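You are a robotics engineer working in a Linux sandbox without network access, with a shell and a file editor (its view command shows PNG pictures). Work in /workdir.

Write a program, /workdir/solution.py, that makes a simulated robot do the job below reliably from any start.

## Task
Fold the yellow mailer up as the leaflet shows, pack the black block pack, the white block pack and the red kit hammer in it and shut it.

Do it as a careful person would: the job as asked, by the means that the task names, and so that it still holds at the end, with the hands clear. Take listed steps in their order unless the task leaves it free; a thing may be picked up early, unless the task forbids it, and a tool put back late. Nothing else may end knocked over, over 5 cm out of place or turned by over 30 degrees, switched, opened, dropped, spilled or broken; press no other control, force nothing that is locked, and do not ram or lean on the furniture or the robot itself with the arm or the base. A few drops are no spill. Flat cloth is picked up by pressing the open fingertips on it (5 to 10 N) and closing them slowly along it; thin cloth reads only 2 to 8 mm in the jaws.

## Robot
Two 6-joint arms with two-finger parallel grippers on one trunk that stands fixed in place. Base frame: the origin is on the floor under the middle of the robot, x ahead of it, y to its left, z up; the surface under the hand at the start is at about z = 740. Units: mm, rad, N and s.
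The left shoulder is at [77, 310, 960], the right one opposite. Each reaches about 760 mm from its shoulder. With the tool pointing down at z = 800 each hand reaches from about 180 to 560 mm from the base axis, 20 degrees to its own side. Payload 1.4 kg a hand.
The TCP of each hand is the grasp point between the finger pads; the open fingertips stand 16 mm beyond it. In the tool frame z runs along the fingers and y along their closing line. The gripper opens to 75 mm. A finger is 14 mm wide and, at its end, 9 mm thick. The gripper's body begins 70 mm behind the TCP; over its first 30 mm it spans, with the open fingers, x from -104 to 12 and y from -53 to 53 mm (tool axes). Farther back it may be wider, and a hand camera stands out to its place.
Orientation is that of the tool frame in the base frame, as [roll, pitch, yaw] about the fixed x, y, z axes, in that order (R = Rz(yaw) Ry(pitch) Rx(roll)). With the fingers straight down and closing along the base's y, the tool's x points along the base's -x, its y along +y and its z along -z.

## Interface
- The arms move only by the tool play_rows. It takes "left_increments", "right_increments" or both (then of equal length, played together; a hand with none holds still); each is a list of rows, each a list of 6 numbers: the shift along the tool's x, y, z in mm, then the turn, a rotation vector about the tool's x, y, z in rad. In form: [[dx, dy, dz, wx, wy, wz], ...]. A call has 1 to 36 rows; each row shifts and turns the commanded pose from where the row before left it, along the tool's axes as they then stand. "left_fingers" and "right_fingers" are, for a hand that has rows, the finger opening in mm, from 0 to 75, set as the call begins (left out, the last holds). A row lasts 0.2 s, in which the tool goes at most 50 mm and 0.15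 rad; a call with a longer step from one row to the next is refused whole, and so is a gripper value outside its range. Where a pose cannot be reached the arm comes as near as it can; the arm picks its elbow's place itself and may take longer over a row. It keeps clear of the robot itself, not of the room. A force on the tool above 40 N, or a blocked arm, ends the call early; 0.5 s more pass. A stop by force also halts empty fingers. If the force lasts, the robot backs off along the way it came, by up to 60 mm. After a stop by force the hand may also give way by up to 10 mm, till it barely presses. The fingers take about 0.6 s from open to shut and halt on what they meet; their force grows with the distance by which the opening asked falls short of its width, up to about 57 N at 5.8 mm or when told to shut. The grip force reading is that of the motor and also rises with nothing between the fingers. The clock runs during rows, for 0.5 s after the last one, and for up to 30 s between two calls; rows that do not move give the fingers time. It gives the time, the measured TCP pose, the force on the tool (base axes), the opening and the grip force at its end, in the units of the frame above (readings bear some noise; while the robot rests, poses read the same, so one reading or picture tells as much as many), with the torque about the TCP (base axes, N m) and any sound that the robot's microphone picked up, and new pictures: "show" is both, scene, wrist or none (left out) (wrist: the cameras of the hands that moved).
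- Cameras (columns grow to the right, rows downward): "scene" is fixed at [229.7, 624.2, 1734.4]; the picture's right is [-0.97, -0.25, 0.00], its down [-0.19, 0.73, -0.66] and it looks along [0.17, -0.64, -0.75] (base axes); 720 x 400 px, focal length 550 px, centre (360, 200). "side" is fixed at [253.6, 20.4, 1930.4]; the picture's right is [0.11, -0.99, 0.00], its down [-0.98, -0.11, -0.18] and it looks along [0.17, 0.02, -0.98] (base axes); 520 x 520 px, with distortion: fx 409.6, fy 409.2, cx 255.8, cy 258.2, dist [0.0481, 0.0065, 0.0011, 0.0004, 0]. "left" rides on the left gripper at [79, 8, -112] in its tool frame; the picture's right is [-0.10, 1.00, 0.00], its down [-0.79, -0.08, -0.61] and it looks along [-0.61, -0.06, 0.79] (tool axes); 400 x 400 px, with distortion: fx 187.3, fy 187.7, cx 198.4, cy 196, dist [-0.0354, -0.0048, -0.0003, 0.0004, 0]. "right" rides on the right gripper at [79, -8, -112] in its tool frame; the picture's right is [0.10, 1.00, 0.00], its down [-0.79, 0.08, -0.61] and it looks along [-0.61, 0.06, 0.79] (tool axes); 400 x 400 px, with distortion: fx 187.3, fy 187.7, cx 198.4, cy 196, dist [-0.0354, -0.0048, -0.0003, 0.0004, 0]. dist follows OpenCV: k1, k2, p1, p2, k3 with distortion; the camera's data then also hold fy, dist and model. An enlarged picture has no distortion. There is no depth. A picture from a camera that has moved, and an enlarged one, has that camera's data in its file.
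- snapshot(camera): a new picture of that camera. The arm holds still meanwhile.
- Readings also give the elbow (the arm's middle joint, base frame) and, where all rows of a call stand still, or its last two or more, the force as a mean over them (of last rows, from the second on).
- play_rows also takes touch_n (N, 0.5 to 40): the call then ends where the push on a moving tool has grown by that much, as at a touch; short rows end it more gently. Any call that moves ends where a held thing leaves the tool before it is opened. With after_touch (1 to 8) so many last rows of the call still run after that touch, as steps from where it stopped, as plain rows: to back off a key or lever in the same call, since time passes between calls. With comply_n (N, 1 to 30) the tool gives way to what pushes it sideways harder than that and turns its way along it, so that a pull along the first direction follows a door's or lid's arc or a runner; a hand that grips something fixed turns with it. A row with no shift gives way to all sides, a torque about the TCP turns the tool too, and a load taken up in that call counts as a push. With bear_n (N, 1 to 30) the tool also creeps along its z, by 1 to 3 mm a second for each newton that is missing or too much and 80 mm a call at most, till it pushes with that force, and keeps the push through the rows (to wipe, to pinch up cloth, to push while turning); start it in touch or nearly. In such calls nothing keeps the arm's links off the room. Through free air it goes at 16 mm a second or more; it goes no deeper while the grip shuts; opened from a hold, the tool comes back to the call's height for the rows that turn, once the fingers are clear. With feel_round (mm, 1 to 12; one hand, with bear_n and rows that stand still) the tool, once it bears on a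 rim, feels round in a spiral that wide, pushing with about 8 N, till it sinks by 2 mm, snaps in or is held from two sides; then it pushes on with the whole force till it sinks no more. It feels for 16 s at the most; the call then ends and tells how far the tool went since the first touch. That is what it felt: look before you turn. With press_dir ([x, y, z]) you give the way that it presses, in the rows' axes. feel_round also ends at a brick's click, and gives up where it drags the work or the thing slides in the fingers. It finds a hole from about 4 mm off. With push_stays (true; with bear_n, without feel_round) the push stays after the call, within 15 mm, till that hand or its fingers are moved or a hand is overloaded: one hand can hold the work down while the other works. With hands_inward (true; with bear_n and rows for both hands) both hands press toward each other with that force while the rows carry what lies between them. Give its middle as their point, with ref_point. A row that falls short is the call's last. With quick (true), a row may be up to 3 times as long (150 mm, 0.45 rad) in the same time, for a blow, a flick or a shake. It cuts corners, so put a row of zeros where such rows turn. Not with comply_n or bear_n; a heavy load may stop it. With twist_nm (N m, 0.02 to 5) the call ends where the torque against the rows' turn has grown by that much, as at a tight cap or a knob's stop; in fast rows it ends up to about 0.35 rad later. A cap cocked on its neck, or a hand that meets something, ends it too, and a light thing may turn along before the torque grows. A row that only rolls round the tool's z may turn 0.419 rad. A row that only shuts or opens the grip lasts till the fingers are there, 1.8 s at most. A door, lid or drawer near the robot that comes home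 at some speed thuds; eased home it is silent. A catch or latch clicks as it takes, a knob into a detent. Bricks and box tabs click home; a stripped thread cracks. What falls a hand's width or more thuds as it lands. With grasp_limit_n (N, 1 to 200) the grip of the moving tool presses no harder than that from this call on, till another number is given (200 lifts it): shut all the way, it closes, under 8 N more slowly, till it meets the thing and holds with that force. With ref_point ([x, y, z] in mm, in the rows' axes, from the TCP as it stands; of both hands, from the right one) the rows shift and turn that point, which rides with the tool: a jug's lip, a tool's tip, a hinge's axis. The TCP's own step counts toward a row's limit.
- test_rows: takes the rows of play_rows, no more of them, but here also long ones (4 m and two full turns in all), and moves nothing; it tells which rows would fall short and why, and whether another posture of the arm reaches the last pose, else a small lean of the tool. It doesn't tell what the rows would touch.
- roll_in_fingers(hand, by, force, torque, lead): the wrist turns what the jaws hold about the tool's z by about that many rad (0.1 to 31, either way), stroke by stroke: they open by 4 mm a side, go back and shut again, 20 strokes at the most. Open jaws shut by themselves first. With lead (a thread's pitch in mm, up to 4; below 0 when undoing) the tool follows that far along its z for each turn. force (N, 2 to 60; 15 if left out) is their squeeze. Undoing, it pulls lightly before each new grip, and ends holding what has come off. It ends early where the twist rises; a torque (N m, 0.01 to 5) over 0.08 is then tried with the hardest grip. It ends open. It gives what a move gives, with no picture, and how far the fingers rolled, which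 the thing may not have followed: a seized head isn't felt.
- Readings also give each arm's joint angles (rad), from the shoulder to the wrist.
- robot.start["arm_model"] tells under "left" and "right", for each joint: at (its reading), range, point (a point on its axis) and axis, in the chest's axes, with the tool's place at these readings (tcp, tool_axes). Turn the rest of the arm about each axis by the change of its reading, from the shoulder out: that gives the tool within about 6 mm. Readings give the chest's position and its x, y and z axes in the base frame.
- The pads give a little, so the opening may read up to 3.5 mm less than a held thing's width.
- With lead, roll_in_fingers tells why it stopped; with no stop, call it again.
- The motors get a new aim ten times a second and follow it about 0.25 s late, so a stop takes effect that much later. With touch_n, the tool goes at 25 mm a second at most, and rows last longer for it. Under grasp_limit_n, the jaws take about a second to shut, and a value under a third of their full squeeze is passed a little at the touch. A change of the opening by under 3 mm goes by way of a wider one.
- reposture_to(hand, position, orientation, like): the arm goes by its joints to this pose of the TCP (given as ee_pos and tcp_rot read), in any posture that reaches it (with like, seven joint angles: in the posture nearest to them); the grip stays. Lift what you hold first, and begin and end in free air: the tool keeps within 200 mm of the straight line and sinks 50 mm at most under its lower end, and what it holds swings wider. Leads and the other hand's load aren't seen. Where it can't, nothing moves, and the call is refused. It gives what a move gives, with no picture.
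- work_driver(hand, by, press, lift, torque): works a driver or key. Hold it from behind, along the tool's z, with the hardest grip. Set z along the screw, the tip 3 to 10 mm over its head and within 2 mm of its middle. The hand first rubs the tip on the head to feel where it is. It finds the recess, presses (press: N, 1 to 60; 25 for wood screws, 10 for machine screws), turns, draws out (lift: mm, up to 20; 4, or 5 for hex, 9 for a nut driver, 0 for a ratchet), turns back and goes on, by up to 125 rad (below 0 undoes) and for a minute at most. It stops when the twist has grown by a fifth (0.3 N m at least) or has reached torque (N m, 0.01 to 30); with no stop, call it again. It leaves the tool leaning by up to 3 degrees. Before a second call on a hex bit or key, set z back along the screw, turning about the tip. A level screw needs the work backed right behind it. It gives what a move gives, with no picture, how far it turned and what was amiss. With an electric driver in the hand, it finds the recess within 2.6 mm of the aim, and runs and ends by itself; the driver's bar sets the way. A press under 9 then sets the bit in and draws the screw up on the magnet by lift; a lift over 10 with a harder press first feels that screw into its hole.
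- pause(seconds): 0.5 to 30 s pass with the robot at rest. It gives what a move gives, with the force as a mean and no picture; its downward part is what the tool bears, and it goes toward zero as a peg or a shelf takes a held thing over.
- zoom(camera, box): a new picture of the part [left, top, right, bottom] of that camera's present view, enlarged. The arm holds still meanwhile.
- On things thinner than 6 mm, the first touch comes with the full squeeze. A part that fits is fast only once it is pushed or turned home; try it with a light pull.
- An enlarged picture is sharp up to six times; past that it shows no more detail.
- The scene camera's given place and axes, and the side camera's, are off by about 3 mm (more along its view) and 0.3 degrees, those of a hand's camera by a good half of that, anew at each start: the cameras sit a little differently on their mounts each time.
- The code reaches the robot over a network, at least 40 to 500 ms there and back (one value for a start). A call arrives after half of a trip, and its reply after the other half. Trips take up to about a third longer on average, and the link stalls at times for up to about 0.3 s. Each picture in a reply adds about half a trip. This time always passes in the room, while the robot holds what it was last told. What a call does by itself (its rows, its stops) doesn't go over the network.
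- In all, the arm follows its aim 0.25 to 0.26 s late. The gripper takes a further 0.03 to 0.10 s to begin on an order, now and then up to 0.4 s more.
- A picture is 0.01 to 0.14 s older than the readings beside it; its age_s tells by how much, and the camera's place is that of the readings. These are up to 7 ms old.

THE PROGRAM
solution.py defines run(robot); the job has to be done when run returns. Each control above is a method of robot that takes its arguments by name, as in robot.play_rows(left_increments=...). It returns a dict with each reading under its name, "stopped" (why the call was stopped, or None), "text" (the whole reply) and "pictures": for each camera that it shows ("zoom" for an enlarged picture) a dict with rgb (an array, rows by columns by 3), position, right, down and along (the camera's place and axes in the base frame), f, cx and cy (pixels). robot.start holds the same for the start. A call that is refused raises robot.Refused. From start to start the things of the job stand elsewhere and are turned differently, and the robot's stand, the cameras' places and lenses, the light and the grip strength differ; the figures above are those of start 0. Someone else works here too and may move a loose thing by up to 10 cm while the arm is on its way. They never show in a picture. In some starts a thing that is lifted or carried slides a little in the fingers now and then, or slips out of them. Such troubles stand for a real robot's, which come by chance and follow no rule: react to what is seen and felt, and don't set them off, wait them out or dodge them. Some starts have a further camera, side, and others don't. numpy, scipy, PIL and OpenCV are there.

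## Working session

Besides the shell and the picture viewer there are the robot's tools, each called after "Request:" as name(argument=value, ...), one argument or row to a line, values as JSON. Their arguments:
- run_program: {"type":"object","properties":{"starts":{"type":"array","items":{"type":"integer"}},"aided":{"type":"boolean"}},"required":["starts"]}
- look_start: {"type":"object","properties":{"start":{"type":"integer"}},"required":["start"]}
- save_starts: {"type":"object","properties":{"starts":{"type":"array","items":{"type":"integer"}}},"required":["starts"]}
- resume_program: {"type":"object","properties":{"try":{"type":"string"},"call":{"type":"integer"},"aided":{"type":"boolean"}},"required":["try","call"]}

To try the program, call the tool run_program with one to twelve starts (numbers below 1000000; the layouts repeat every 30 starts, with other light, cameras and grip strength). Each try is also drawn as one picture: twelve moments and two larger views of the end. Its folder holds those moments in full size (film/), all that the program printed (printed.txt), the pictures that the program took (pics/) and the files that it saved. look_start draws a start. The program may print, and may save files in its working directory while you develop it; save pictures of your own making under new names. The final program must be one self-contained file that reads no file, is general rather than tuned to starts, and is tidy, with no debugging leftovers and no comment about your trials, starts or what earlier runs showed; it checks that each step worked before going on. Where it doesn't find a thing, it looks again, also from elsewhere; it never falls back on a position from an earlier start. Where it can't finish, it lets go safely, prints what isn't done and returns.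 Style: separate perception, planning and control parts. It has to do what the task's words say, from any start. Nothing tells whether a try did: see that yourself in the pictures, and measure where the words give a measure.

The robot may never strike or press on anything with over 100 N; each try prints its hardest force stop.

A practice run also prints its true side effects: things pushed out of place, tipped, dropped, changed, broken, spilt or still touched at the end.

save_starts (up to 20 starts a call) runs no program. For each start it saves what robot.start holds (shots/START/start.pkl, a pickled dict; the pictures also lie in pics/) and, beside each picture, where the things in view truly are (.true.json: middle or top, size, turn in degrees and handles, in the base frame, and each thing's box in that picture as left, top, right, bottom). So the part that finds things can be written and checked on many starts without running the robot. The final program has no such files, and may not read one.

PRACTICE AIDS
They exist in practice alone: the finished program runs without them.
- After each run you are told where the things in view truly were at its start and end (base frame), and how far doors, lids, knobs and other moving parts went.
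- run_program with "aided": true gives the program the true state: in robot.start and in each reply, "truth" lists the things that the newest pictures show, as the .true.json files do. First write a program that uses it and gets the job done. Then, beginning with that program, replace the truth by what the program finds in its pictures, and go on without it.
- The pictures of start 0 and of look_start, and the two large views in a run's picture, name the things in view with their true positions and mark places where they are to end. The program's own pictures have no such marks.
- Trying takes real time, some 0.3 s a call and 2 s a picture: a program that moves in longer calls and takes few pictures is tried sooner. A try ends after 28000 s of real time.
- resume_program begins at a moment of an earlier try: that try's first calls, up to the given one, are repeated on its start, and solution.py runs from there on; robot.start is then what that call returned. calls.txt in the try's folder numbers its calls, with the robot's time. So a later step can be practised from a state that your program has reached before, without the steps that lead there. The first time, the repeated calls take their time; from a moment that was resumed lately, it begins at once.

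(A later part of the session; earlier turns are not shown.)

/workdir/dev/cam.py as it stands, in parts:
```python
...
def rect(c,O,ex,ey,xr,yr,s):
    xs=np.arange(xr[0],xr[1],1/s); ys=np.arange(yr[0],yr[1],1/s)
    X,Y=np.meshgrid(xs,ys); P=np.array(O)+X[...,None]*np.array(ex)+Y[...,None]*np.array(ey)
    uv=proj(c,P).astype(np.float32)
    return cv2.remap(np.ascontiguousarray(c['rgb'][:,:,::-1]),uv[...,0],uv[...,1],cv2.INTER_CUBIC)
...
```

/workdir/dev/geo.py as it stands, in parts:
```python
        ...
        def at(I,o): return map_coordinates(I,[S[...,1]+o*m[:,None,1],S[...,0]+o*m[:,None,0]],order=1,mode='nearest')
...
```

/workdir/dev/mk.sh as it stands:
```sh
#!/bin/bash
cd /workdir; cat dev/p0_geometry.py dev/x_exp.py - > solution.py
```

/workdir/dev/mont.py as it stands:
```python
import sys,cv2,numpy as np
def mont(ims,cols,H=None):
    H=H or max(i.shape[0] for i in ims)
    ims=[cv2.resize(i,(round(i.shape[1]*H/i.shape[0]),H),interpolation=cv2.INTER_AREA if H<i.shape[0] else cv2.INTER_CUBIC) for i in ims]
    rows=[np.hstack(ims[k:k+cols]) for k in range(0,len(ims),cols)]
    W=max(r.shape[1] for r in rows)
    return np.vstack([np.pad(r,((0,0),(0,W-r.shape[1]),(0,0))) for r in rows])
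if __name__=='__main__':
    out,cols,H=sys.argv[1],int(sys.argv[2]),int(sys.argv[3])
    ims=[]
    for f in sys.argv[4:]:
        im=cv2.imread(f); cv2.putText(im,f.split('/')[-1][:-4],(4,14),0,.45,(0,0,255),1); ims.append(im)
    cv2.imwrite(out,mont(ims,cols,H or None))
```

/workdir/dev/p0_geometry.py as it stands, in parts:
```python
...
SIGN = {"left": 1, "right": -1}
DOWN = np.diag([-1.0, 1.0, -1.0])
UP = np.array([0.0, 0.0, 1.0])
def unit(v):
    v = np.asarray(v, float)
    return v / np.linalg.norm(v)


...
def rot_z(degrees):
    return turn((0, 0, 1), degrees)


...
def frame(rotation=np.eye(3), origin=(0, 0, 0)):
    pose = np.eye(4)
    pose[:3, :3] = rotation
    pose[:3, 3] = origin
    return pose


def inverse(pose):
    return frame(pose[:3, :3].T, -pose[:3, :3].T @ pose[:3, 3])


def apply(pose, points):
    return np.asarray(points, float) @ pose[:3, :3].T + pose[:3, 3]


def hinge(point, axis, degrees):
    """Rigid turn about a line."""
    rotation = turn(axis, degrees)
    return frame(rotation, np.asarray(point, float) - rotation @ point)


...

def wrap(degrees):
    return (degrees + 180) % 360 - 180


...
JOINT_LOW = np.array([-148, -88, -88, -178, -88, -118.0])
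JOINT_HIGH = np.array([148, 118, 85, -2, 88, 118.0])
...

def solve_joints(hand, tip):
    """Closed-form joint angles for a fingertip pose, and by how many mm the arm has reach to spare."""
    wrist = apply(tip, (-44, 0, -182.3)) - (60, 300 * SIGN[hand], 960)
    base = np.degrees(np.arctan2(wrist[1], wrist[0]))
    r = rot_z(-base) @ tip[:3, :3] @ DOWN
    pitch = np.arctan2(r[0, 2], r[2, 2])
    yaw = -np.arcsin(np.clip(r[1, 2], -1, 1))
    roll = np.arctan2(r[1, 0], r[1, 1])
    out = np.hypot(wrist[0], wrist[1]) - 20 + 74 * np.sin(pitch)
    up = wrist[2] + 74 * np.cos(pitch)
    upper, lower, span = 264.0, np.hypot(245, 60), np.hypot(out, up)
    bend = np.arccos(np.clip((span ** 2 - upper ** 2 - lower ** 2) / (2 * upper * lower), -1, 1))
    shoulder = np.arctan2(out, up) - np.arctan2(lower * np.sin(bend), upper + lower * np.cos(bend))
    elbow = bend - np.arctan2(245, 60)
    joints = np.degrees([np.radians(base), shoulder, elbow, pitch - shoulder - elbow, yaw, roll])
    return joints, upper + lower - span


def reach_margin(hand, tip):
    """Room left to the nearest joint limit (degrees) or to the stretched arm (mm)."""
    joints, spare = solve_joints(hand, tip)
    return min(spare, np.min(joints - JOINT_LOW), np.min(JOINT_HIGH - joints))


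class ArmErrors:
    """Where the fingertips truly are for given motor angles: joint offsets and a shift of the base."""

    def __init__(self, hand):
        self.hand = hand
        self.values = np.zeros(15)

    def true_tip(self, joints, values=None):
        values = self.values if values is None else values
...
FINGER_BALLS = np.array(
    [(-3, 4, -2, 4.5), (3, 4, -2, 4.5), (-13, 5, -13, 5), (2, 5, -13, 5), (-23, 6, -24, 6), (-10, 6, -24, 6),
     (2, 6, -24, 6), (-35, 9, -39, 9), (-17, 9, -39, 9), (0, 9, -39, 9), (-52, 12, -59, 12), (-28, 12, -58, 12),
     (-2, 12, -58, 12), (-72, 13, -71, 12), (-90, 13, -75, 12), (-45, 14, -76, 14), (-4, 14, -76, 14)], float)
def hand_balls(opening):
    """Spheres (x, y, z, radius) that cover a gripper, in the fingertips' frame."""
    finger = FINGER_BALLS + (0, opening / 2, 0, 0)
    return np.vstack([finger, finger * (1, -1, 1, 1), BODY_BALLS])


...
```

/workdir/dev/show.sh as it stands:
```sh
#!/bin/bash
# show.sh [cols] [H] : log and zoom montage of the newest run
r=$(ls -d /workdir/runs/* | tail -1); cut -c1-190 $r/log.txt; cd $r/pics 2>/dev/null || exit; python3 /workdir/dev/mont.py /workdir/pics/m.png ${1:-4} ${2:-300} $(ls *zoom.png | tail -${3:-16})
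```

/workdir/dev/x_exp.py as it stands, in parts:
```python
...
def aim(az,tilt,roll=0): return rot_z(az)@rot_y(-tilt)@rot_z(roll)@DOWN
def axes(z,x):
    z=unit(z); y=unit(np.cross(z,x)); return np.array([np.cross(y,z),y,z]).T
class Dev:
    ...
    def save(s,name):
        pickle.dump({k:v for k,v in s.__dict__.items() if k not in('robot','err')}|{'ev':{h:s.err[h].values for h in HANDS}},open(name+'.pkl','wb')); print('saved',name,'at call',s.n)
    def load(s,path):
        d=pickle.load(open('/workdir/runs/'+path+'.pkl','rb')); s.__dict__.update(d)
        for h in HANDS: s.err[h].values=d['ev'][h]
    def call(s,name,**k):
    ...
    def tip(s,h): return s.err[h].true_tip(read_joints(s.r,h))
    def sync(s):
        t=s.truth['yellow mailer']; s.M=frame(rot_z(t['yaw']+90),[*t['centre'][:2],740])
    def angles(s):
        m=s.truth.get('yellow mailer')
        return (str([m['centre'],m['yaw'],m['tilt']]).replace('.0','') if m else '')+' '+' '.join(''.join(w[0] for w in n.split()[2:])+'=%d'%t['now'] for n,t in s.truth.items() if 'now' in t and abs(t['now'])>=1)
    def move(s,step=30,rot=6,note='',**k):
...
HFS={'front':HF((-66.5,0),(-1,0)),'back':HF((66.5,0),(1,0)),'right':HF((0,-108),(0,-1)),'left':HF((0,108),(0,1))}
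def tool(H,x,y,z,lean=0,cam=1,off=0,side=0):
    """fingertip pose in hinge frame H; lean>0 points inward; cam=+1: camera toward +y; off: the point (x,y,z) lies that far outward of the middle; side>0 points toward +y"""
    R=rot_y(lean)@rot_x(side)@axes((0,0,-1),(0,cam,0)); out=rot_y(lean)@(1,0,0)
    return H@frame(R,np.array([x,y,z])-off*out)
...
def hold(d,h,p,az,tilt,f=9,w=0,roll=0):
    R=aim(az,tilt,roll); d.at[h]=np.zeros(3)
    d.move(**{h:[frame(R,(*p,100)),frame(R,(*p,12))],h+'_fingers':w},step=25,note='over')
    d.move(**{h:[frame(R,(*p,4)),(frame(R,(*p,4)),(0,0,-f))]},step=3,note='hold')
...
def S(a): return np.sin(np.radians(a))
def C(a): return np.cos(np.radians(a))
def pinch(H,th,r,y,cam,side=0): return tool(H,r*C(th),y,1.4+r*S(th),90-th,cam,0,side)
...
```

View /workdir/pics/m.png

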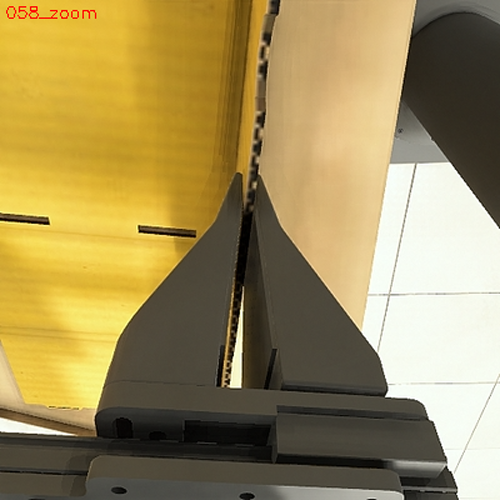

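```bash
cd /workdir; cat >> dev/x_exp.py <<'E'
def press_over(d,h,H,r,y,cam,th=125,side=0,end=176,f=4):
    d.at[h]=np.zeros(3)
    d.move(**{h:[(pinch(H,t,r,y,cam,side),(0,0,-f)) for t in np.linspace(95,th,7)]},note='turn')
    def P(t,lean,w,push=0):
        n=H[:3,:3]@(-S(t),0,C(t))
        return tool(H,r*C(t)+1.4*S(t),y,1.4+r*S(t)-1.4*C(t),lean,cam,w/2,side),push*n+(0,0,-2)
    for w in (12,22,32):
        d.move(**{h:[P(th,90-th,w,5)],h+'_fingers':w},note='open')
    d.move(**{h:[P(t,l,32,7) for t,l in zip(np.linspace(th,150,6),np.linspace(90-th,-10,6))]},note='push')
    d.move(**{h:[P(t,l,32,p) for t,l,p in zip(np.linspace(155,end,5),np.linspace(-8,0,5),np.linspace(9,16,5))]},note='flat')
    d.move(**{h:[P(t,0,32,p) for t,p in zip(np.linspace(end,130,7),np.linspace(10,0,7))]},note='back')
    d.move(**{h:[tool(H,-10,y,85,0,cam,16,side),tool(H,-10,y,130,0,cam,16,side)]},step=10,note='up')
E
dev/mk.sh <<'E'
def run(robot):
    d=Dev(robot); d.load('029_start0/pinch'); d.sync(); H=HFS['front']; h='right'; y=-45; cam=1
    press_over(d,h,H,51,y,cam)
    d.call('zoom',camera='right',box=[0,0,400,400]); d.save('front')
E
```

```text
(no output)
```

Request:
resume_program(
  try="029_start0",
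  call=39,
  aided=true,
)

```text
start 0: the program ran to its end; ended at 115 s after 9 calls; force stops 0; side effects: none; picture: runs/030_start0/film.png
truly, at the start (base frame, mm): yellow mailer middle [382.0, -214.0, 741.0], turned -98.0 degrees; black block pack middle [414.0, 159.0, 756.0], turned -121.0 degrees; yellow mailer inside top [386.0, -214.0, 743.0], turned -98.0 degrees; white block pack middle [490.0, 122.0, 756.0], turned -118.0 degrees; red kit hammer middle [605.0, 65.0, 756.0], turned -26.0 degrees; black two-by-six brick middle [374.0, 441.0, 746.0], turned -91.0 degrees; black two-by-six brick middle [324.0, 438.0, 746.0], turned 92.0 degrees; yellow two-by-two brick middle [423.0, 453.0, 746.0], turned 95.0 degrees; white base plate middle [380.0, 579.0, 742.0], turned -88.0 degrees; black two-by-four brick middle [426.0, 395.0, 746.0], turned 86.0 degrees; yellow mailer front wall middle [282.0, -200.0, 741.0], turned to 0.0 degrees (shut 90.0, open 0.0); black two-by-four brick middle [374.0, 364.0, 746.0], turned 88.0 degrees; black two-by-four brick middle [324.0, 362.0, 746.0], turned -90.0 degrees; yellow mailer left front ear middle [302.0, -66.0, 741.0], turned to -0.0 degrees (shut 90.0, open 0.0); yellow mailer left outer wall middle [403.0, -71.0, 741.0], turned to 0.0 degrees (shut 90.0, open 0.0); black two-by-four brick middle [420.0, 329.0, 746.0], turned -88.0 degrees
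truly, at the end (base frame, mm): yellow mailer middle [440.0, -224.0, 741.0], turned -102.0 degrees; black block pack middle [414.0, 159.0, 756.0], turned -121.0 degrees; yellow mailer inside top [444.0, -225.0, 743.0], turned -102.0 degrees; white block pack middle [490.0, 122.0, 756.0], turned -118.0 degrees; red kit hammer middle [605.0, 65.0, 756.0], turned -26.0 degrees; yellow mailer front wall middle [368.0, -209.0, 776.0], turned to 77.5 degrees (shut 90.0, open 0.0); yellow mailer left front ear middle [396.0, -77.0, 775.0], turned to -0.7 degrees (shut 90.0, open 0.0); yellow mailer left outer wall middle [471.0, -83.0, 742.0], turned to 0.0 degrees (shut 90.0, open 0.0); yellow mailer right front ear middle [340.0, -341.0, 775.0], turned to -0.7 degrees (shut 90.0, open 0.0); yellow mailer left wall top middle [479.0, -45.0, 742.0], turned to -0.0 degrees (shut 90.0, open 0.0); yellow mailer back wall middle [540.0, -246.0, 742.0], turned to 0.0 degrees (shut 90.0, open 0.0); yellow mailer left inner wall middle [487.0, -8.0, 742.0], turned to 0.0 degrees (shut 90.0, open 0.0); yellow mailer right outer wall middle [410.0, -365.0, 742.0], turned to 0.0 degrees (shut 90.0, open 0.0); yellow mailer left back ear middle [567.0, -113.0, 742.0], turned to 0.1 degrees (shut 90.0, open 0.0); yellow mailer right wall top middle [402.0, -403.0, 742.0], turned to -0.0 degrees (shut 90.0, open 0.0); black two-by-four brick middle [420.0, 329.0, 746.0], turned -88.0 degrees
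truly, parts that move: yellow mailer front wall turns from 90 (shut) to 0 (open) degrees: 0 at the start, 0 to 137.3 on the way, 77.5 at the end; yellow mailer left front ear turns from 90 (shut) to 0 (open) degrees: -0 at the start, -2.7 to -0 on the way, -0.7 at the end; yellow mailer left outer wall turns from 90 (shut) to 0 (open) degrees: 0 at the start, 0 to 0.3 on the way, 0 at the end; yellow mailer left wall top turns from 90 (shut) to 0 (open) degrees: -0 at the start, -0 to -0 on the way, -0 at the end; yellow mailer right front ear turns from 90 (shut) to 0 (open) degrees: 0 at the start, -2.7 to 0 on the way, -0.7 at the end; yellow mailer back wall turns from 90 (shut) to 0 (open) degrees: -0 at the start, -0 to -0 on the way, 0 at the end; yellow mailer left inner wall turns from 90 (shut) to 0 (open) degrees: -0 at the start, -0 to -0 on the way, 0 at the end; yellow mailer right outer wall turns from 90 (shut) to 0 (open) degrees: 0 at the start, 0 to 0.1 on the way, 0 at the end
saved front at call 48
```

```bash
cd /workdir; dev/show.sh 2 400
```

```text
40 turn r at [-37.8  44.3  44.5] err [-0.6 -0.7  1.3] push [-0.2  0.2 -4.2] F 7 w 2.7  | [[387, -215, 741], -98, 0] fw=124
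41 open r at [-17.   49.3  35.2] err [16.5  4.3 -5.4] push [ 1.6  0.1 -5. ] F 5 w 11.9  | [[400, -215, 741], -100, 0] fw=129
42 open r at [-13.9  48.6  32. ] err [15.5  3.6 -5.7] push [ 1.7  0.1 -4.6] F 5 w 22.3  | [[401, -215, 741], -100, 0] fw=128
43 open r at [-8.4 48.7 29.1] err [16.9  3.7 -5.7] push [ 1.4 -0.  -4.6] F 5 w 32.6  | [[402, -215, 741], -100, 0] fw=127
44 push r at [ 5.  50.2 29.9] err [12.3  5.2  4.5] push [  2.6  -0.4 -10. ] F 9 w 32.5  | [[408, -216, 741], -101, 0] fw=137 lfe=-2 rfe=-2
45 flat r at [ 0.7 51.1  2.5] err [ 0.4  6.1 -3.8] push [  0.9  -0.1 -16.1] F 18 w 32.5  | [[435, -221, 741], -102, 0] fw=90
46 back r at [-19.3  44.7  38.2] err [-0.5 -0.3 -3.1] push [-0.2  0.1 -0.1] F 2 w 32.2  | [[440, -224, 741], -102, 0] fw=77
47 up r at [-40.6  43.6 126.8] err [-0.1 -1.4 -3.2] push [-0.2  0.2  2. ] F 3 w 32.2  | [[440, -224, 741], -102, 0] fw=77
```

```bash
cd /workdir
dev/mk.sh <<'E'
def run(robot):
    d=Dev(robot); d.load('030_start0/front'); d.sync(); h='right'
    R=aim(20,15); d.at[h]=np.zeros(3)
    def sweep(u,v0,f,note):
        P=lambda v,z=3:frame(R,(u,v,z))
        d.move(right=[P(v0,110),P(v0,12)],right_fingers=0,note='over')
        if f: d.move(right=[P(v0),(P(v0),(0,0,-f))],step=3,note=note)
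        for dv in(-45,-90): d.move(right=[(P(v0+dv,3 if f else 12),(0,0,-f))],step=5,note=note)
        T=inverse(d.M)@d.tip(h); d.move(right=[(T,(0,0,-f/2)),T,frame(origin=(0,0,30))@T],step=8,note='up')
    sweep(0,-120,0,'air')
    sweep(0,-120,8,'blank'); d.sync()
    hold(d,'left',(0,200),-50,30,9)
    sweep(0,-120,4,'card')
    sweep(0,-280,6,'table')
    # bend right front ear backward
    d.sync(); W=HFS['front']@hinge((0,0,1.4),(0,1,0),-77.5)
    def E(e): return W@hinge((0,106,0),(1,0,0),e)@frame(axes((-1,0,0),(0,-1,0)),(45,146,1.4))
    d.move(right=[frame(origin=(0,0,90))@E(0)],right_fingers=30,note='over')
    d.move(right=[E(0)],step=10,note='down')
    d.move(right=[E(0)]*4,right_fingers=0,grasp_limit_n=200,note='grip')
    for e in(-20,-45,-70,0): d.move(right=[E(e)],rot=4,note='ear%d'%e)
    d.move(right=[E(0)]*2,right_fingers=50,note='open')
E
```

```text
(no output)
```

Request:
resume_program(
  try="030_start0",
  call=48,
  aided=true,
)

```text
start 0: the program crashed; ended at 181 s after 26 calls; force stops 0; side effects: kitbox right front ear is still touched; kitbox left inner is still touched; picture: runs/031_start0/film.png
truly, at the start (base frame, mm): yellow mailer middle [382.0, -214.0, 741.0], turned -98.0 degrees; black block pack middle [414.0, 159.0, 756.0], turned -121.0 degrees; yellow mailer inside top [386.0, -214.0, 743.0], turned -98.0 degrees; white block pack middle [490.0, 122.0, 756.0], turned -118.0 degrees; red kit hammer middle [605.0, 65.0, 756.0], turned -26.0 degrees; black two-by-six brick middle [374.0, 441.0, 746.0], turned -91.0 degrees; black two-by-six brick middle [324.0, 438.0, 746.0], turned 92.0 degrees; yellow two-by-two brick middle [423.0, 453.0, 746.0], turned 95.0 degrees; white base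 plate middle [380.0, 579.0, 742.0], turned -88.0 degrees; black two-by-four brick middle [426.0, 395.0, 746.0], turned 86.0 degrees; yellow mailer front wall middle [282.0, -200.0, 741.0], turned to 0.0 degrees (shut 90.0, open 0.0); black two-by-four brick middle [374.0, 364.0, 746.0], turned 88.0 degrees; black two-by-four brick middle [324.0, 362.0, 746.0], turned -90.0 degrees; yellow mailer left front ear middle [302.0, -66.0, 741.0], turned to -0.0 degrees (shut 90.0, open 0.0); yellow mailer left outer wall middle [403.0, -71.0, 741.0], turned to 0.0 degrees (shut 90.0, open 0.0); black two-by-four brick middle [420.0, 329.0, 746.0], turned -88.0 degrees
truly, at the end (base frame, mm): yellow mailer middle [426.0, -277.0, 746.0], turned -95.0 degrees; black block pack middle [414.0, 159.0, 756.0], turned -121.0 degrees; yellow mailer inside top [430.0, -278.0, 747.0], turned -95.0 degrees; white block pack middle [490.0, 122.0, 756.0], turned -118.0 degrees; red kit hammer middle [605.0, 65.0, 756.0], turned -26.0 degrees; yellow mailer left inner wall middle [445.0, -57.0, 741.0], turned to 1.5 degrees (shut 90.0, open 0.0); yellow mailer right front ear middle [320.0, -394.0, 775.0], turned to -46.1 degrees (shut 90.0, open 0.0); yellow mailer left wall top middle [441.0, -95.0, 742.0], turned to 1.0 degrees (shut 90.0, open 0.0); yellow mailer left outer wall middle [438.0, -134.0, 743.0], turned to -1.8 degrees (shut 90.0, open 0.0); yellow mailer left front ear middle [362.0, -136.0, 777.0], turned to -1.1 degrees (shut 90.0, open 0.0); yellow mailer right outer wall middle [414.0, -421.0, 747.0], turned to 0.1 degrees (shut 90.0, open 0.0); yellow mailer left back ear middle [538.0, -151.0, 744.0], turned to 0.1 degrees (shut 90.0, open 0.0); yellow mailer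 right wall top middle [411.0, -460.0, 748.0], turned to 0.1 degrees (shut 90.0, open 0.0); yellow mailer front wall middle [351.0, -271.0, 780.0], turned to 75.4 degrees (shut 90.0, open 0.0); yellow mailer right inner wall middle [407.0, -498.0, 749.0], turned to 0.1 degrees (shut 90.0, open 0.0); order board middle [526.0, 104.0, 744.0], turned -116.0 degrees
truly, parts that move: yellow mailer front wall turns from 90 (shut) to 0 (open) degrees: 0 at the start, 0 to 137.6 on the way, 75.4 at the end; yellow mailer left front ear turns from 90 (shut) to 0 (open) degrees: -0 at the start, -2.8 to -0 on the way, -1.1 at the end; yellow mailer left outer wall turns from 90 (shut) to 0 (open) degrees: 0 at the start, -1.8 to 0.3 on the way, -1.8 at the end; yellow mailer left wall top turns from 90 (shut) to 0 (open) degrees: -0 at the start, -0.1 to 1 on the way, 1 at the end; yellow mailer right front ear turns from 90 (shut) to 0 (open) degrees: 0 at the start, -46.1 to 0 on the way, -46.1 at the end; yellow mailer back wall turns from 90 (shut) to 0 (open) degrees: -0 at the start, -0 to -0 on the way, -0 at the end; yellow mailer left inner wall turns from 90 (shut) to 0 (open) degrees: -0 at the start, -0 to 1.5 on the way, 1.5 at the end; yellow mailer left back ear turns from 90 (shut) to 0 (open) degrees: 0 at the start, 0 to 0.1 on the way, 0.1 at the end
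Traceback (most recent call last):
  File "solution.py", line 397, in run
    for e in(-20,-45,-70,0): d.move(right=[E(e)],rot=4,note='ear%d'%e)
                             ~~~~~~^^^^^^^^^^^^^^^^^^^^^^^^^^^^^^^^^^^
  File "solution.py", line 269, in move
    if mg<0: raise RuntimeError(("margin",note,h,mg,solve_joints(h,min(L,key=lambda T:reach_margin(h,T)))[0]))
             ^^^^^^^^^^^^^^^^^^^^^^^^^^^^^^^^^^^^^^^^^^^^^^^^^^^^^^^^^^^^^^^^^^^^^^^^^^^^^^^^^^^^^^^^^^^^^^^^^
RuntimeError: ('margin', 'ear-70', 'right', np.float64(-19.127142024841135), array([ -30.4,   -1.8,   70.1,  -79.8,    4.9, -137.1]))
```

```bash
cd /workdir; dev/show.sh 2 400 2>/dev/null
```

```text
49 over r at [   4.  -117.8   15.8] err [4.  2.2 3.8] push [ 0.6  0.1 -2.5] F 2 w 0.0  | [[440, -224, 741], -101, 0] rfe=-1 fw=77 lfe=-1
50 air r at [   1.9 -164.4   13.9] err [1.9 0.6 1.9] push [ 0.4 -0.1 -1.3] F 1 w 0.0  | [[440, -224, 741], -101, 0] rfe=-1 fw=77
51 air r at [   0.7 -209.5   14.6] err [0.7 0.5 2.6] push [ 0.4  0.  -1.8] F 1 w 0.0  | [[440, -224, 741], -101, 0] rfe=-1 fw=77
52 up r at [  -1.6 -209.1   42.3] err [-2.3  0.4 -2.2] push [-0.1 -0.   1.2] F 1 w 0.0  | [[440, -224, 741], -101, 0] rfe=-1 fw=77
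53 over r at [   0.8 -118.7   14.6] err [0.8 1.3 2.6] push [ 0.1 -0.1 -1.5] F 3 w 0.0  | [[440, -224, 741], -101, 0] rfe=-1 fw=77 lfe=-1
54 blank r at [   0.4 -120.     4.8] err [0.4 0.  1.8] push [ 0.3  0.2 -9.1] F 7 w 0.0  | [[440, -224, 741], -101, 0] rfe=-1 fw=77 lfe=-1
55 blank r at [   0.5 -143.     5.2] err [ 0.5 22.   2.2] push [ 0.2 -3.3 -8.9] F 7 w 0.0  | [[433, -241, 741], -100, 0] rfe=-1 fw=76 lfe=-1
56 blank r at [  -0.4 -188.4    5.7] err [-0.4 21.6  2.7] push [ 0.  -3.2 -9.6] F 7 w 0.0  | [[419, -275, 741], -97, 0] rfe=-1 fw=76 lfe=-1
57 up r at [  -3.  -187.4   33.4] err [-2.6  0.9 -2.2] push [-0.2 -0.3  1.3] F 1 w 0.0  | [[418, -276, 742], -97, 0] rfe=-1 fw=76 lfe=-1
58 over l at [  0.3 202.4  15.7] err [0.3 2.4 3.7] push [ 0.5 -0.7 -1.6] F 4 w 0.0  | [[418, -276, 742], -97, 0] rfe=-1 lfe=-1 fw=76
59 hold l at [ -2.5 205.    2. ] err [-2.5  5.  -2. ] push [-0.3 -0.3 -9. ] F 9 w 0.0  | [[418, -276, 742], -97, 0] rfe=-1 lfe=-1 fw=76
60 over r at [   1.7 -118.9   17.3] err [1.7 1.1 5.3] push [ 0.7 -0.3 -3.6] F 2 w 0.0  | [[418, -276, 742], -97, 0] rfe=-1 lfe=-1 fw=76
61 card r at [   0.5 -120.7    5.6] err [ 0.5 -0.7  2.6] push [ 0.4  0.1 -5.8] F 5 w 0.0  | [[418, -276, 741], -97, 0] rfe=-1 lfe=-1 fw=76
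62 card r at [  -0.4 -135.1    6. ] err [-0.4 29.9  3. ] push [-0.1 -4.6 -6.2] F 7 w 0.0  | [[418, -276, 741], -97, 0] rfe=-1 lfe=-1 fw=76
63 card r at [  -4.  -179.7    6. ] err [-4.  30.3  3. ] push [ 0.  -4.7 -7.1] F 9 w 0.0  | [[418, -276, 742], -97, 0] rfe=-1 lfe=-1
64 up r at [  -4.6 -176.4   35.2] err [-0.6  3.4 -0.9] push [ 0.2 -0.3  0.4] F 1 w 0.0  | [[418, -276, 742], -97, 0] rfe=-1 lfe=-1
65 over r at [   2.3 -277.2   15.7] err [2.3 2.8 3.7] push [ 0.2 -0.3 -1.8] F 1 w 0.0  | [[418, -276, 742], -97, 0] lfe=-1 rfe=-1
66 table r at [   0.1 -277.7    3.9] err [0.1 2.3 0.9] push [ 0.3 -0.1 -6.6] F 5 w 0.0  | [[418, -276, 742], -97, 0] lfe=-1 rfe=-1
67 table r at [  -0.8 -282.6    5.1] err [-0.8 42.4  2.1] push [-0.5 -5.1 -8.7] F 10 w 0.0  | [[418, -276, 742], -97, 0] lfe=-1 rfe=-1
68 table r at [  -3.6 -306.3    5.3] err [-3.6 63.7  2.3] push [-0.8 -7.3 -9.1] F 14 w 0.0  | [[418, -276, 742], -97, 0] lfe=-1 rfe=-1
69 up r at [  -2.8 -302.    33.9] err [ 0.7  4.2 -1.3] push [-0.4 -0.6  0.6] F 1 w 0.0  | [[418, -276, 742], -97, 0] lfe=-1 rfe=-1
70 over r at [ -74.3 -146.   136.8] err [ 2.  -0.   1.5] push [ 0.2  0.1 -0.6] F 3 w 30.1  | [[418, -276, 742], -97, 0] lfe=-1 rfe=-1 fw=76
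71 down r at [ -74.  -143.8   48.3] err [2.3 2.2 2.9] push [ 0.4  0.2 -1.7] F 2 w 30.1  | [[418, -276, 742], -97, 0] rfe=-1 lfe=-1 fw=76
72 grip r at [ -75.5 -143.9   47.6] err [0.7 2.1 2.3] push [ 0.7  0.5 -1.5] F 2 w 1.9  | [[420, -276, 742], -97, 0] lfe=-1 fw=77
73 ear-20 r at [ -88.3 -143.    44.6] err [1.4 1.1 2.3] push [ 1.2  0.5 -2.1] F 3 w 1.9  | [[420, -276, 742], -97, 0] rfe=-20 lfe=-1 fw=77
74 ear-45 r at [ -93.6 -137.5   46.1] err [10.7 -2.2  7. ] push [ 1.3  0.5 -4.1] F 2 w 1.9  | [[426, -277, 746], -95, 1] liw=1 rfe=-46 lwt=1 low=-1 lfe=-1 fw=75
```

```bash
cd /workdir
python3 - <<'E'
import sys; sys.path.insert(0,'dev')
import cam,mont,cv2,numpy as np,json
ims=[]
for i in range(20):
    c=cam.load(f'shots/{i}/pics/000_side')
    im=cam.rect(c,(0,0,740),(0,-1,0),(-1,0,0),(-450,850),(-950,-100),.3)
    for y in range(-800,500,200):
        x=int((450-y)*.3); cv2.line(im,(x,0),(x,6),(0,0,255),1); cv2.putText(im,str(y),(x-12,16),0,.3,(0,0,255),1)
    for x in (170,400,600,800):
        y=int((950-x)*.3); cv2.line(im,(0,y),(im.shape[1],y),(255,0,0),1) if x==170 else cv2.putText(im,str(x),(0,y+3),0,.3,(0,0,255),1)
    cv2.putText(im,str(i),(360,245),0,.6,(0,0,255),2); ims.append(im)
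cv2.imwrite('pics/m.png',mont.mont(ims,5))
E
```

```text
(no output)
```

View /workdir/pics/m.png

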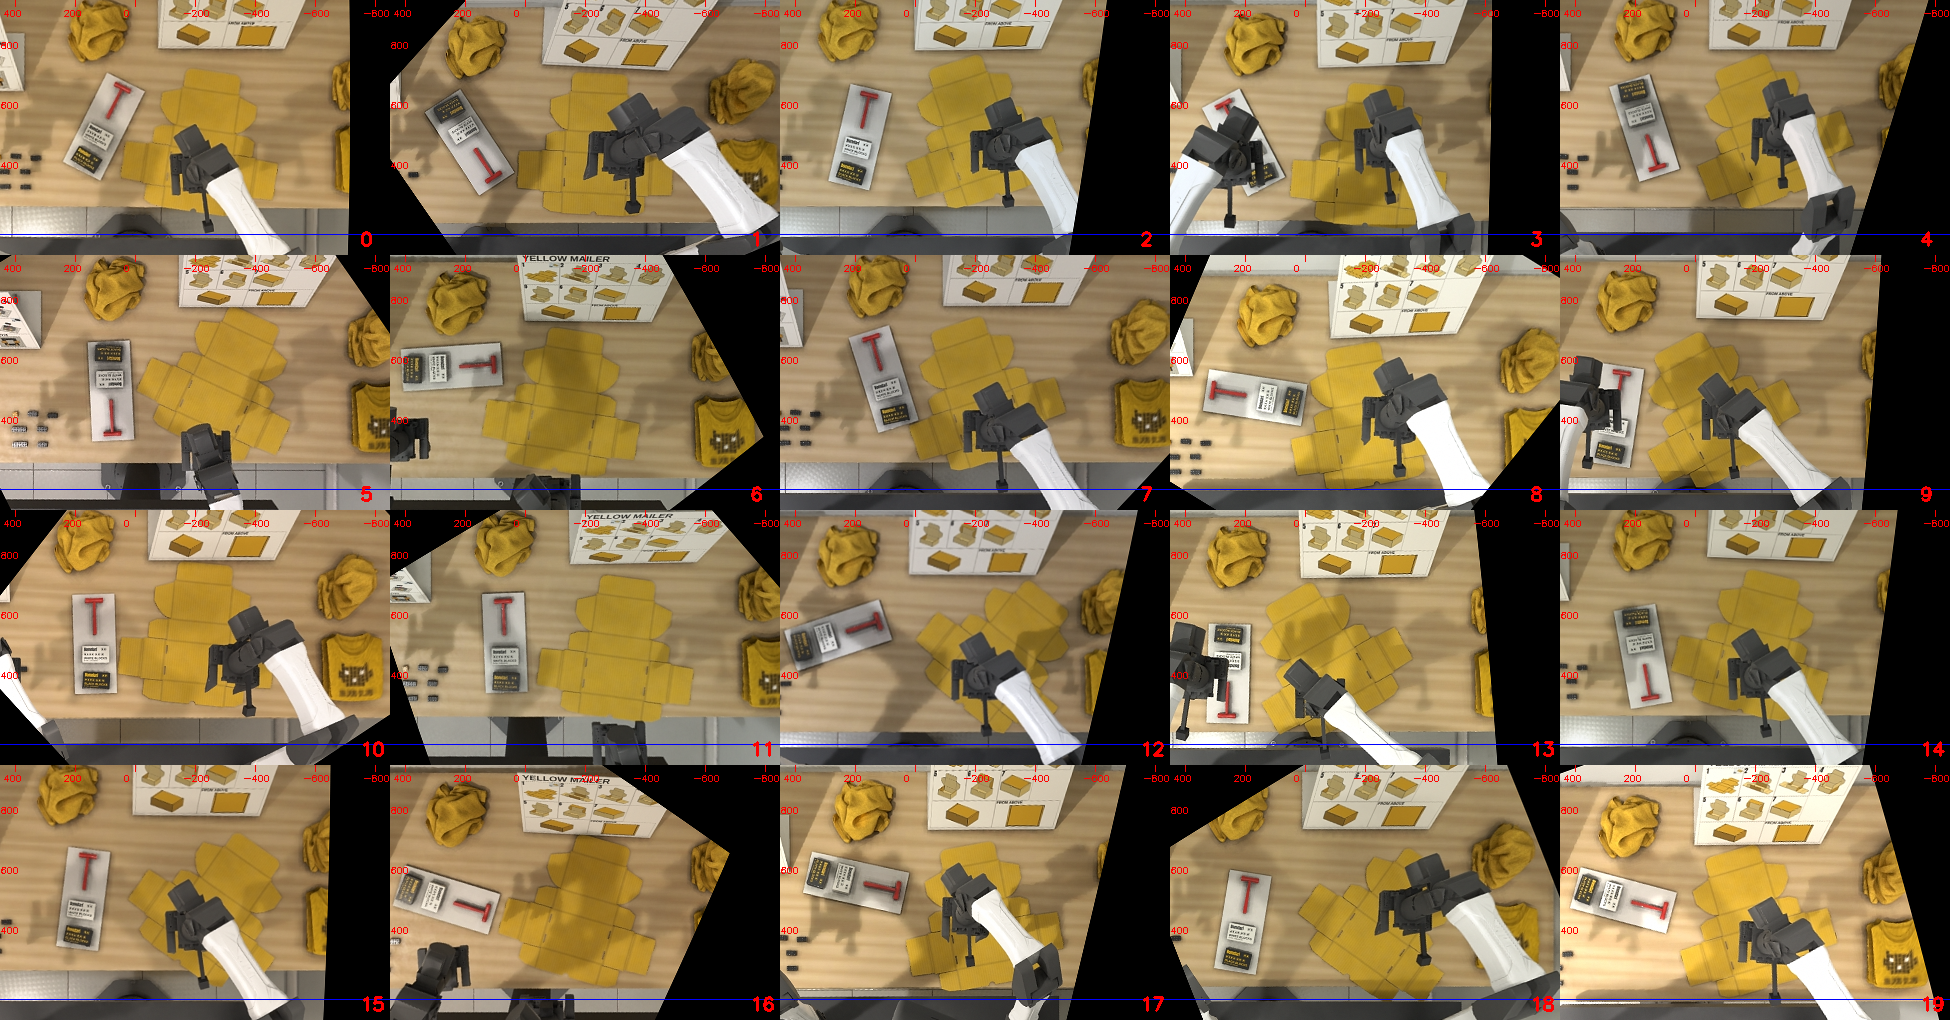

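```bash
cd /workdir
python3 - <<'E'
s=open('dev/p0_geometry.py').read()
a=s.index('def solve_joints'); b=s.index('class ArmErrors')
s=s[:a]+'''def solve_joints(hand, tip):
    """Closed-form joint angles for one or many fingertip poses, and the reach (mm) that the arm has to spare."""
    wrist = tip[..., :3, :] @ (-44, 0, -182.3, 1) - (60, 300 * SIGN[hand], 960)
    base = np.arctan2(wrist[..., 1], wrist[..., 0])
    r = tip[..., :3, :3] @ DOWN
    c, s = np.cos(base)[..., None], np.sin(base)[..., None]
    ahead, aside = c * r[..., 0, :] + s * r[..., 1, :], c * r[..., 1, :] - s * r[..., 0, :]
    pitch = np.arctan2(ahead[..., 2], r[..., 2, 2])
    yaw = -np.arcsin(np.clip(aside[..., 2], -1, 1))
    roll = np.arctan2(aside[..., 0], aside[..., 1])
    out = np.hypot(wrist[..., 0], wrist[..., 1]) - 20 + 74 * np.sin(pitch)
    up = wrist[..., 2] + 74 * np.cos(pitch)
    upper, lower, span = 264.0, np.hypot(245, 60), np.hypot(out, up)
    bend = np.arccos(np.clip((span ** 2 - upper ** 2 - lower ** 2) / (2 * upper * lower), -1, 1))
    shoulder = np.arctan2(out, up) - np.arctan2(lower * np.sin(bend), upper + lower * np.cos(bend))
    elbow = bend - np.arctan2(245, 60)
    joints = np.degrees(np.stack([base, shoulder, elbow, pitch - shoulder - elbow, yaw, roll], -1))
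    return joints, upper + lower - span


def reach_margin(hand, tip):
    """Room left to the nearest joint limit (degrees) or to the stretched arm (mm)."""
    joints, spare = solve_joints(hand, tip)
    return np.minimum(spare, np.minimum(joints - JOINT_LOW, JOINT_HIGH - joints).min(-1))


'''+s[b:]
s=s.replace('''def wrap(degrees):''','''def sin(degrees):
    return np.sin(np.radians(degrees))


def cos(degrees):
    return np.cos(np.radians(degrees))


def wrap(degrees):''')
open('dev/p0_geometry.py','w').write(s)
E
cat > dev/p1_card.py <<'E'


# ---------------------------------------------------------------- the mailer's shape
# Mailer frame: origin on the table under the floor's middle, x toward the lid, y to the left.

TABLE = 740.0
CARD = 2.8
SIDES = {"left": 1, "right": -1}


class Panel:
    """A flat piece of the blank. Its own frame sits on its crease: x points away from the crease, z is up."""

    def __init__(self, parent, crease, outward, outline):
        self.parent = parent
        along = np.array([*outward, 0.0])
        self.flat = frame(np.array([along, np.cross(UP, along), UP]).T, (*crease, CARD / 2))
        corners = apply(inverse(self.flat), [(*p, CARD / 2) for p in outline])
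        edges = np.roll(corners, -1, 0) - corners
        self.corners = corners if np.cross(corners, edges)[:, 2].sum() > 0 else corners[::-1]
        edges = np.roll(self.corners, -1, 0) - self.corners
        self.normals = np.cross(edges, UP) / np.linalg.norm(edges, axis=1)[:, None]
        self.offsets = (self.normals * self.corners).sum(1)
        self.length = self.corners[:, 0].max()

    def distance(self, points):
        """Distance from the card's surface of points given in the panel's frame."""
        outside = np.maximum((points @ self.normals.T - self.offsets).max(-1), 0)
        return np.hypot(outside, np.maximum(abs(points[..., 2]) - CARD / 2, 0))


def _panels():
    def both(half):
        return half + [(u, -v) for u, v in half[::-1]]

    panels = {
        "floor": Panel(None, (0, 0), (1, 0), both([(-66.5, 108), (66.5, 108)])),
        "front": Panel("floor", (-66.5, 0), (-1, 0), both([(-66.5, 106), (-137.7, 106)])),
        "back": Panel("floor", (66.5, 0), (1, 0), both([(66.5, 105.5), (137.5, 105.5)])),
        "lid": Panel("back", (137.5, 0), (1, 0), both([(137.5, 98), (267.3, 98)])),
        "tuck": Panel("lid", (267.3, 0), (1, 0),
                      both([(267.3, 92.7), (310, 92.7), (319, 91), (326, 86), (330.7, 79), (332.5, 70)])),
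    }
    ear = [(135.5, 106), (133, 143), (119.5, 167.5), (74, 167.5), (69.7, 163.5), (69.7, 106)]
    wing = [(142, 98), (142, 104), (144.5, 113), (152.5, 128), (171, 145), (194.5, 159), (239, 159), (260, 98)]
    for side, s in SIDES.items():
        def add(name, parent, crease, outline):
            panels[f"{side} {name}"] = Panel(parent, (crease[0], s * crease[1]), (0, s), [(u, s * v) for u, v in outline])

        add("front ear", "front", (-66.5, 106), [(-u, v) for u, v in ear])
        add("back ear", "back", (66.5, 106), ear)
        add("wing", "lid", (137.5, 98), wing)
        add("outer", "floor", (0, 108), [(-68.2, 108), (-68.2, 180.2), (68.2, 180.2), (68.2, 108)])
        add("top", f"{side} outer", (0, 180.2), [(-64, 180.2), (-64, 186), (64, 186), (64, 180.2)])
        add("inner", f"{side} top", (0, 186), [(-64, 186), (-61, 255.3), (61, 255.3), (64, 186)])
    return panels


PANELS = _panels()


def crease_frames(angles):
    """Every panel's frame in the mailer frame, for crease angles in degrees (flat where none is given)."""
    frames = {}
    for name, panel in PANELS.items():
        base = frames[panel.parent] @ inverse(PANELS[panel.parent].flat) if panel.parent else np.eye(4)
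        c, s = cos(angles.get(name, 0)), sin(angles.get(name, 0))
        frames[name] = base @ panel.flat @ frame([[c, 0, -s], [0, 1, 0], [s, 0, c]])
    return frames


def set_angle(most):
    """The angle that a crease keeps after it was folded this far."""
    return max(0.0, 0.557 * most - 7)
E
cat > dev/planx.py <<'E'
exec(open('/workdir/dev/p0_geometry.py').read()+open('/workdir/dev/p1_card.py').read())
np.set_printoptions(precision=1,suppress=True,linewidth=200)
def axes(z,x):
    z=unit(z); y=unit(np.cross(z,x)); return np.array([np.cross(y,z),y,z]).T
def grip(F,r,y,side,cam):
    """side>0: tool points toward +y of the panel; cam=+1: camera toward +y"""
    return F@frame(rot_z(-side)@axes((-1,0,0),(0,cam,0)),(r,y,0))
NF=2*len(FINGER_BALLS)
def clear(T,w,ang,touch=(),tips=False):
    B=hand_balls(w); P=apply(T,B[:,:3]); R=B[:,3]; fr=crease_frames(ang)
    tz=P[:,2]-R
    if tips: tz=tz[B[:,2]<-20]
    best=(tz.min(),'table')
    for n,p in PANELS.items():
        d=p.distance(apply(inverse(fr[n]),P))-R
        if n in touch: d=d[NF:]
        elif tips: d=d[B[:,2]<-20]
        best=min(best,(d.min(),n))
    return best
def plate(T,w):
    B=hand_balls(w); P=apply(T,B[:,:3]); q=np.maximum(abs(P-(47,0,822))-(123,425,43),0); return (np.linalg.norm(q,axis=1)-B[:,3]).min()
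def MM(x,y,yaw): return frame(rot_z(yaw),(x,y,740))
E
cat > /tmp/b.py <<'E'
exec(open('/workdir/dev/planx.py').read())
ear='right back ear'
# right ear: x=-v, y=z cross x = +u
for side,cam,a,b in [(-30,-1,42,40),(-30,-1,48,40),(-35,-1,45,40),(-25,-1,48,40),(-45,1,45,40),(-55,1,45,40)]:
    print(side,cam,a,b)
    for th in (0,15,30,45,60,90,120,140,155,165,174):
        row=[]
        for e in (90,60,45,30,15,0,-15,-30,-45):
            ang={'back':th,ear:e}; T=grip(crease_frames(ang)[ear],b,a,side,cam); c=clear(T,3,ang,(ear,'right wing'))
            row.append('%4d%s'%(c[0],c[1].split()[-1][0]))
        print('  %3d'%th,' '.join(row))
E
python3 /tmp/b.py
```

```text
-30 -1 42 40
    0   34b   27w   11t   -7t  -27t  -46t  -77t -121t -159t
   15   34b   27w   15w    7w    5w  -22t  -59t -105t -145t
   30   34b   27w   15w    7w    5w   -1t  -46t  -87t -123t
   45   34b   27w   15w    7w    5w    0w  -31t  -65t  -94t
   60   34b   27w   15w    7w    5w    0w  -15t  -39t  -59t
   90   12f   15t   15t    7w    5w    0w    5w    7w   15t
  120  -89t  -75t  -59t  -39t  -15t    0w    5w    7w   15w
  140 -149t -129t -104t  -73t  -36t    0w    5w    7w   15w
  155 -185t -160t -131t  -94t  -50t   -9i    5w    7w   15w
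  165 -202t -176t -145t -105t  -59t  -22t    3i    7w   15w
  174 -213t -186t -154t -113t  -65t  -37t  -11i    7w   15w
-30 -1 48 40
    0   34b   27w   11t   -7t  -27t  -46t  -77t -121t -159t
   15   34b   27w   15w    7w    5w  -21t  -57t -104t -144t
   30   34b   27w   15w    7w    5w    0w  -43t  -84t -120t
   45   34b   27w   15w    7w    5w    0w  -26t  -60t  -90t
   60   34b   27w   15w    7w    5w    0w   -9t  -34t  -54t
   90   18f   21t   15w    7w    5w    0w    5w    7w   15w
  120  -84t  -70t  -54t  -34t   -9t    0w    5w    7w   15w
  140 -145t -125t -101t  -69t  -32t    0w    5w    7w   15w
  155 -182t -158t -129t  -91t  -48t   -6i    5w    7w   15w
  165 -200t -174t -144t -104t  -57t  -21t    4i    7w   15w
  174 -212t -185t -154t -113t  -65t  -36t  -10i    7w   15w
-35 -1 45 40
    0   34b   18w    4t  -12t  -30t  -46t  -74t -117t -159t
   15   34b   18w    5w   -1w   -1w  -20t  -54t -101t -141t
   30   34b   18w    5w   -1w   -1w   -9w  -37t  -79t -115t
   45   34b   18w    5w   -1w   -1w   -9w  -19t  -53t  -82t
   60   34b   18w    5w   -1w   -1w   -9w   -1w  -24t  -45t
   90   29f   18w    5w   -1w   -1w   -9w   -1w   -1w    5w
  120  -74t  -61t  -45t  -24t   -1w   -9w   -1w   -1w    5w
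  140 -138t -118t  -94t  -62t  -25t   -9w   -1w   -1w    5w
  155 -178t -153t -124t  -87t  -43t   -9w   -1w   -1w    5w
  165 -198t -172t -141t -101t  -54t  -20t   -1w   -1w    5w
  174 -211t -184t -153t -111t  -63t  -36t  -12t   -1w    5w
-25 -1 48 40
    0   34b   29t   19t   -2t  -24t  -46t  -80t -127t -167t
   15   34b   35b   25w   17w    7t  -22t  -60t -107t -146t
   30   34b   35b   25w   17w   14w   -5t  -49t  -91t -126t
   45   34b   35b   25w   17w   14w    0t  -36t  -70t  -99t
   60   34b   35b   25w   17w   14w    3t  -21t  -45t  -66t
   90    4f    7t    7t    7t    7t    7t    7t    7t    7t
  120  -95t  -82t  -66t  -45t  -21t    3t   14w   17w   25w
  140 -153t -133t -109t  -77t  -40t   -1t   14w   17w   25w
  155 -187t -162t -134t  -97t  -53t   -9i   14w   17w   25w
  165 -203t -177t -146t -107t  -60t  -22t    4i   17w   25w
  174 -212t -186t -154t -113t  -66t  -37t   -9i   14t   24o
-45 1 45 40
    0   33b   28t   20t    9t  -18t  -46t  -87t -133t -175t
   15   33b   34b   32t   23t    7t  -34t  -73t -108t -136t
   30   33b   34b   34b   27w   16t  -20t  -56t  -87t -112t
   45   33b   34b   34b   27w   18w   -6t  -35t  -61t  -81t
   60   33b   34b   34b   27w   18w    6t  -13t  -31t  -46t
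   90   20f   20i   20i   20i   18w   15w   18w   23t   23t
  120  -59t  -55t  -46t  -31t  -16i    6t   18w   27w   34b
  140 -115t -106t  -92t  -70t  -42t  -11t   18w   27w   34b
  155 -154t -138t -121t  -95t  -62t  -25t   13t   27w   34b
  165 -190t -164t -136t -108t  -73t  -34t    4i   21o   29o
  174 -219t -192t -159t -118t  -82t  -41t  -10i   13o   22o
-55 1 45 40
    0   25l   21t   14t    3t  -21t  -46t  -87t -123t -161t
   15   25l   23w   19w   14w    7t  -28t  -68t -102t -129t
   30   25l   23w   19w   14w   10w  -10t  -45t  -76t -100t
   45   25l   23w   19w   14w   10w    8t  -20t  -45t  -65t
   60   25l   23w   19w   14w   10w    9w    4t  -13t  -27t
   90   25l   23w   19w   14w   10w    9w   10w   14w   19w
  120  -41t  -36t  -27t  -15i    1i    9w   10w   14w   19w
  140  -96t  -92t  -77t  -56t  -28t    2t   10w   14w   19w
  155 -139t -128t -111t  -85t  -53t  -16t   10w   14w   19w
  165 -163t -147t -129t -102t  -68t  -28t    4i   14w   19w
  174 -196t -171t -143t -115t  -80t  -39t  -12i   12i   19w
```

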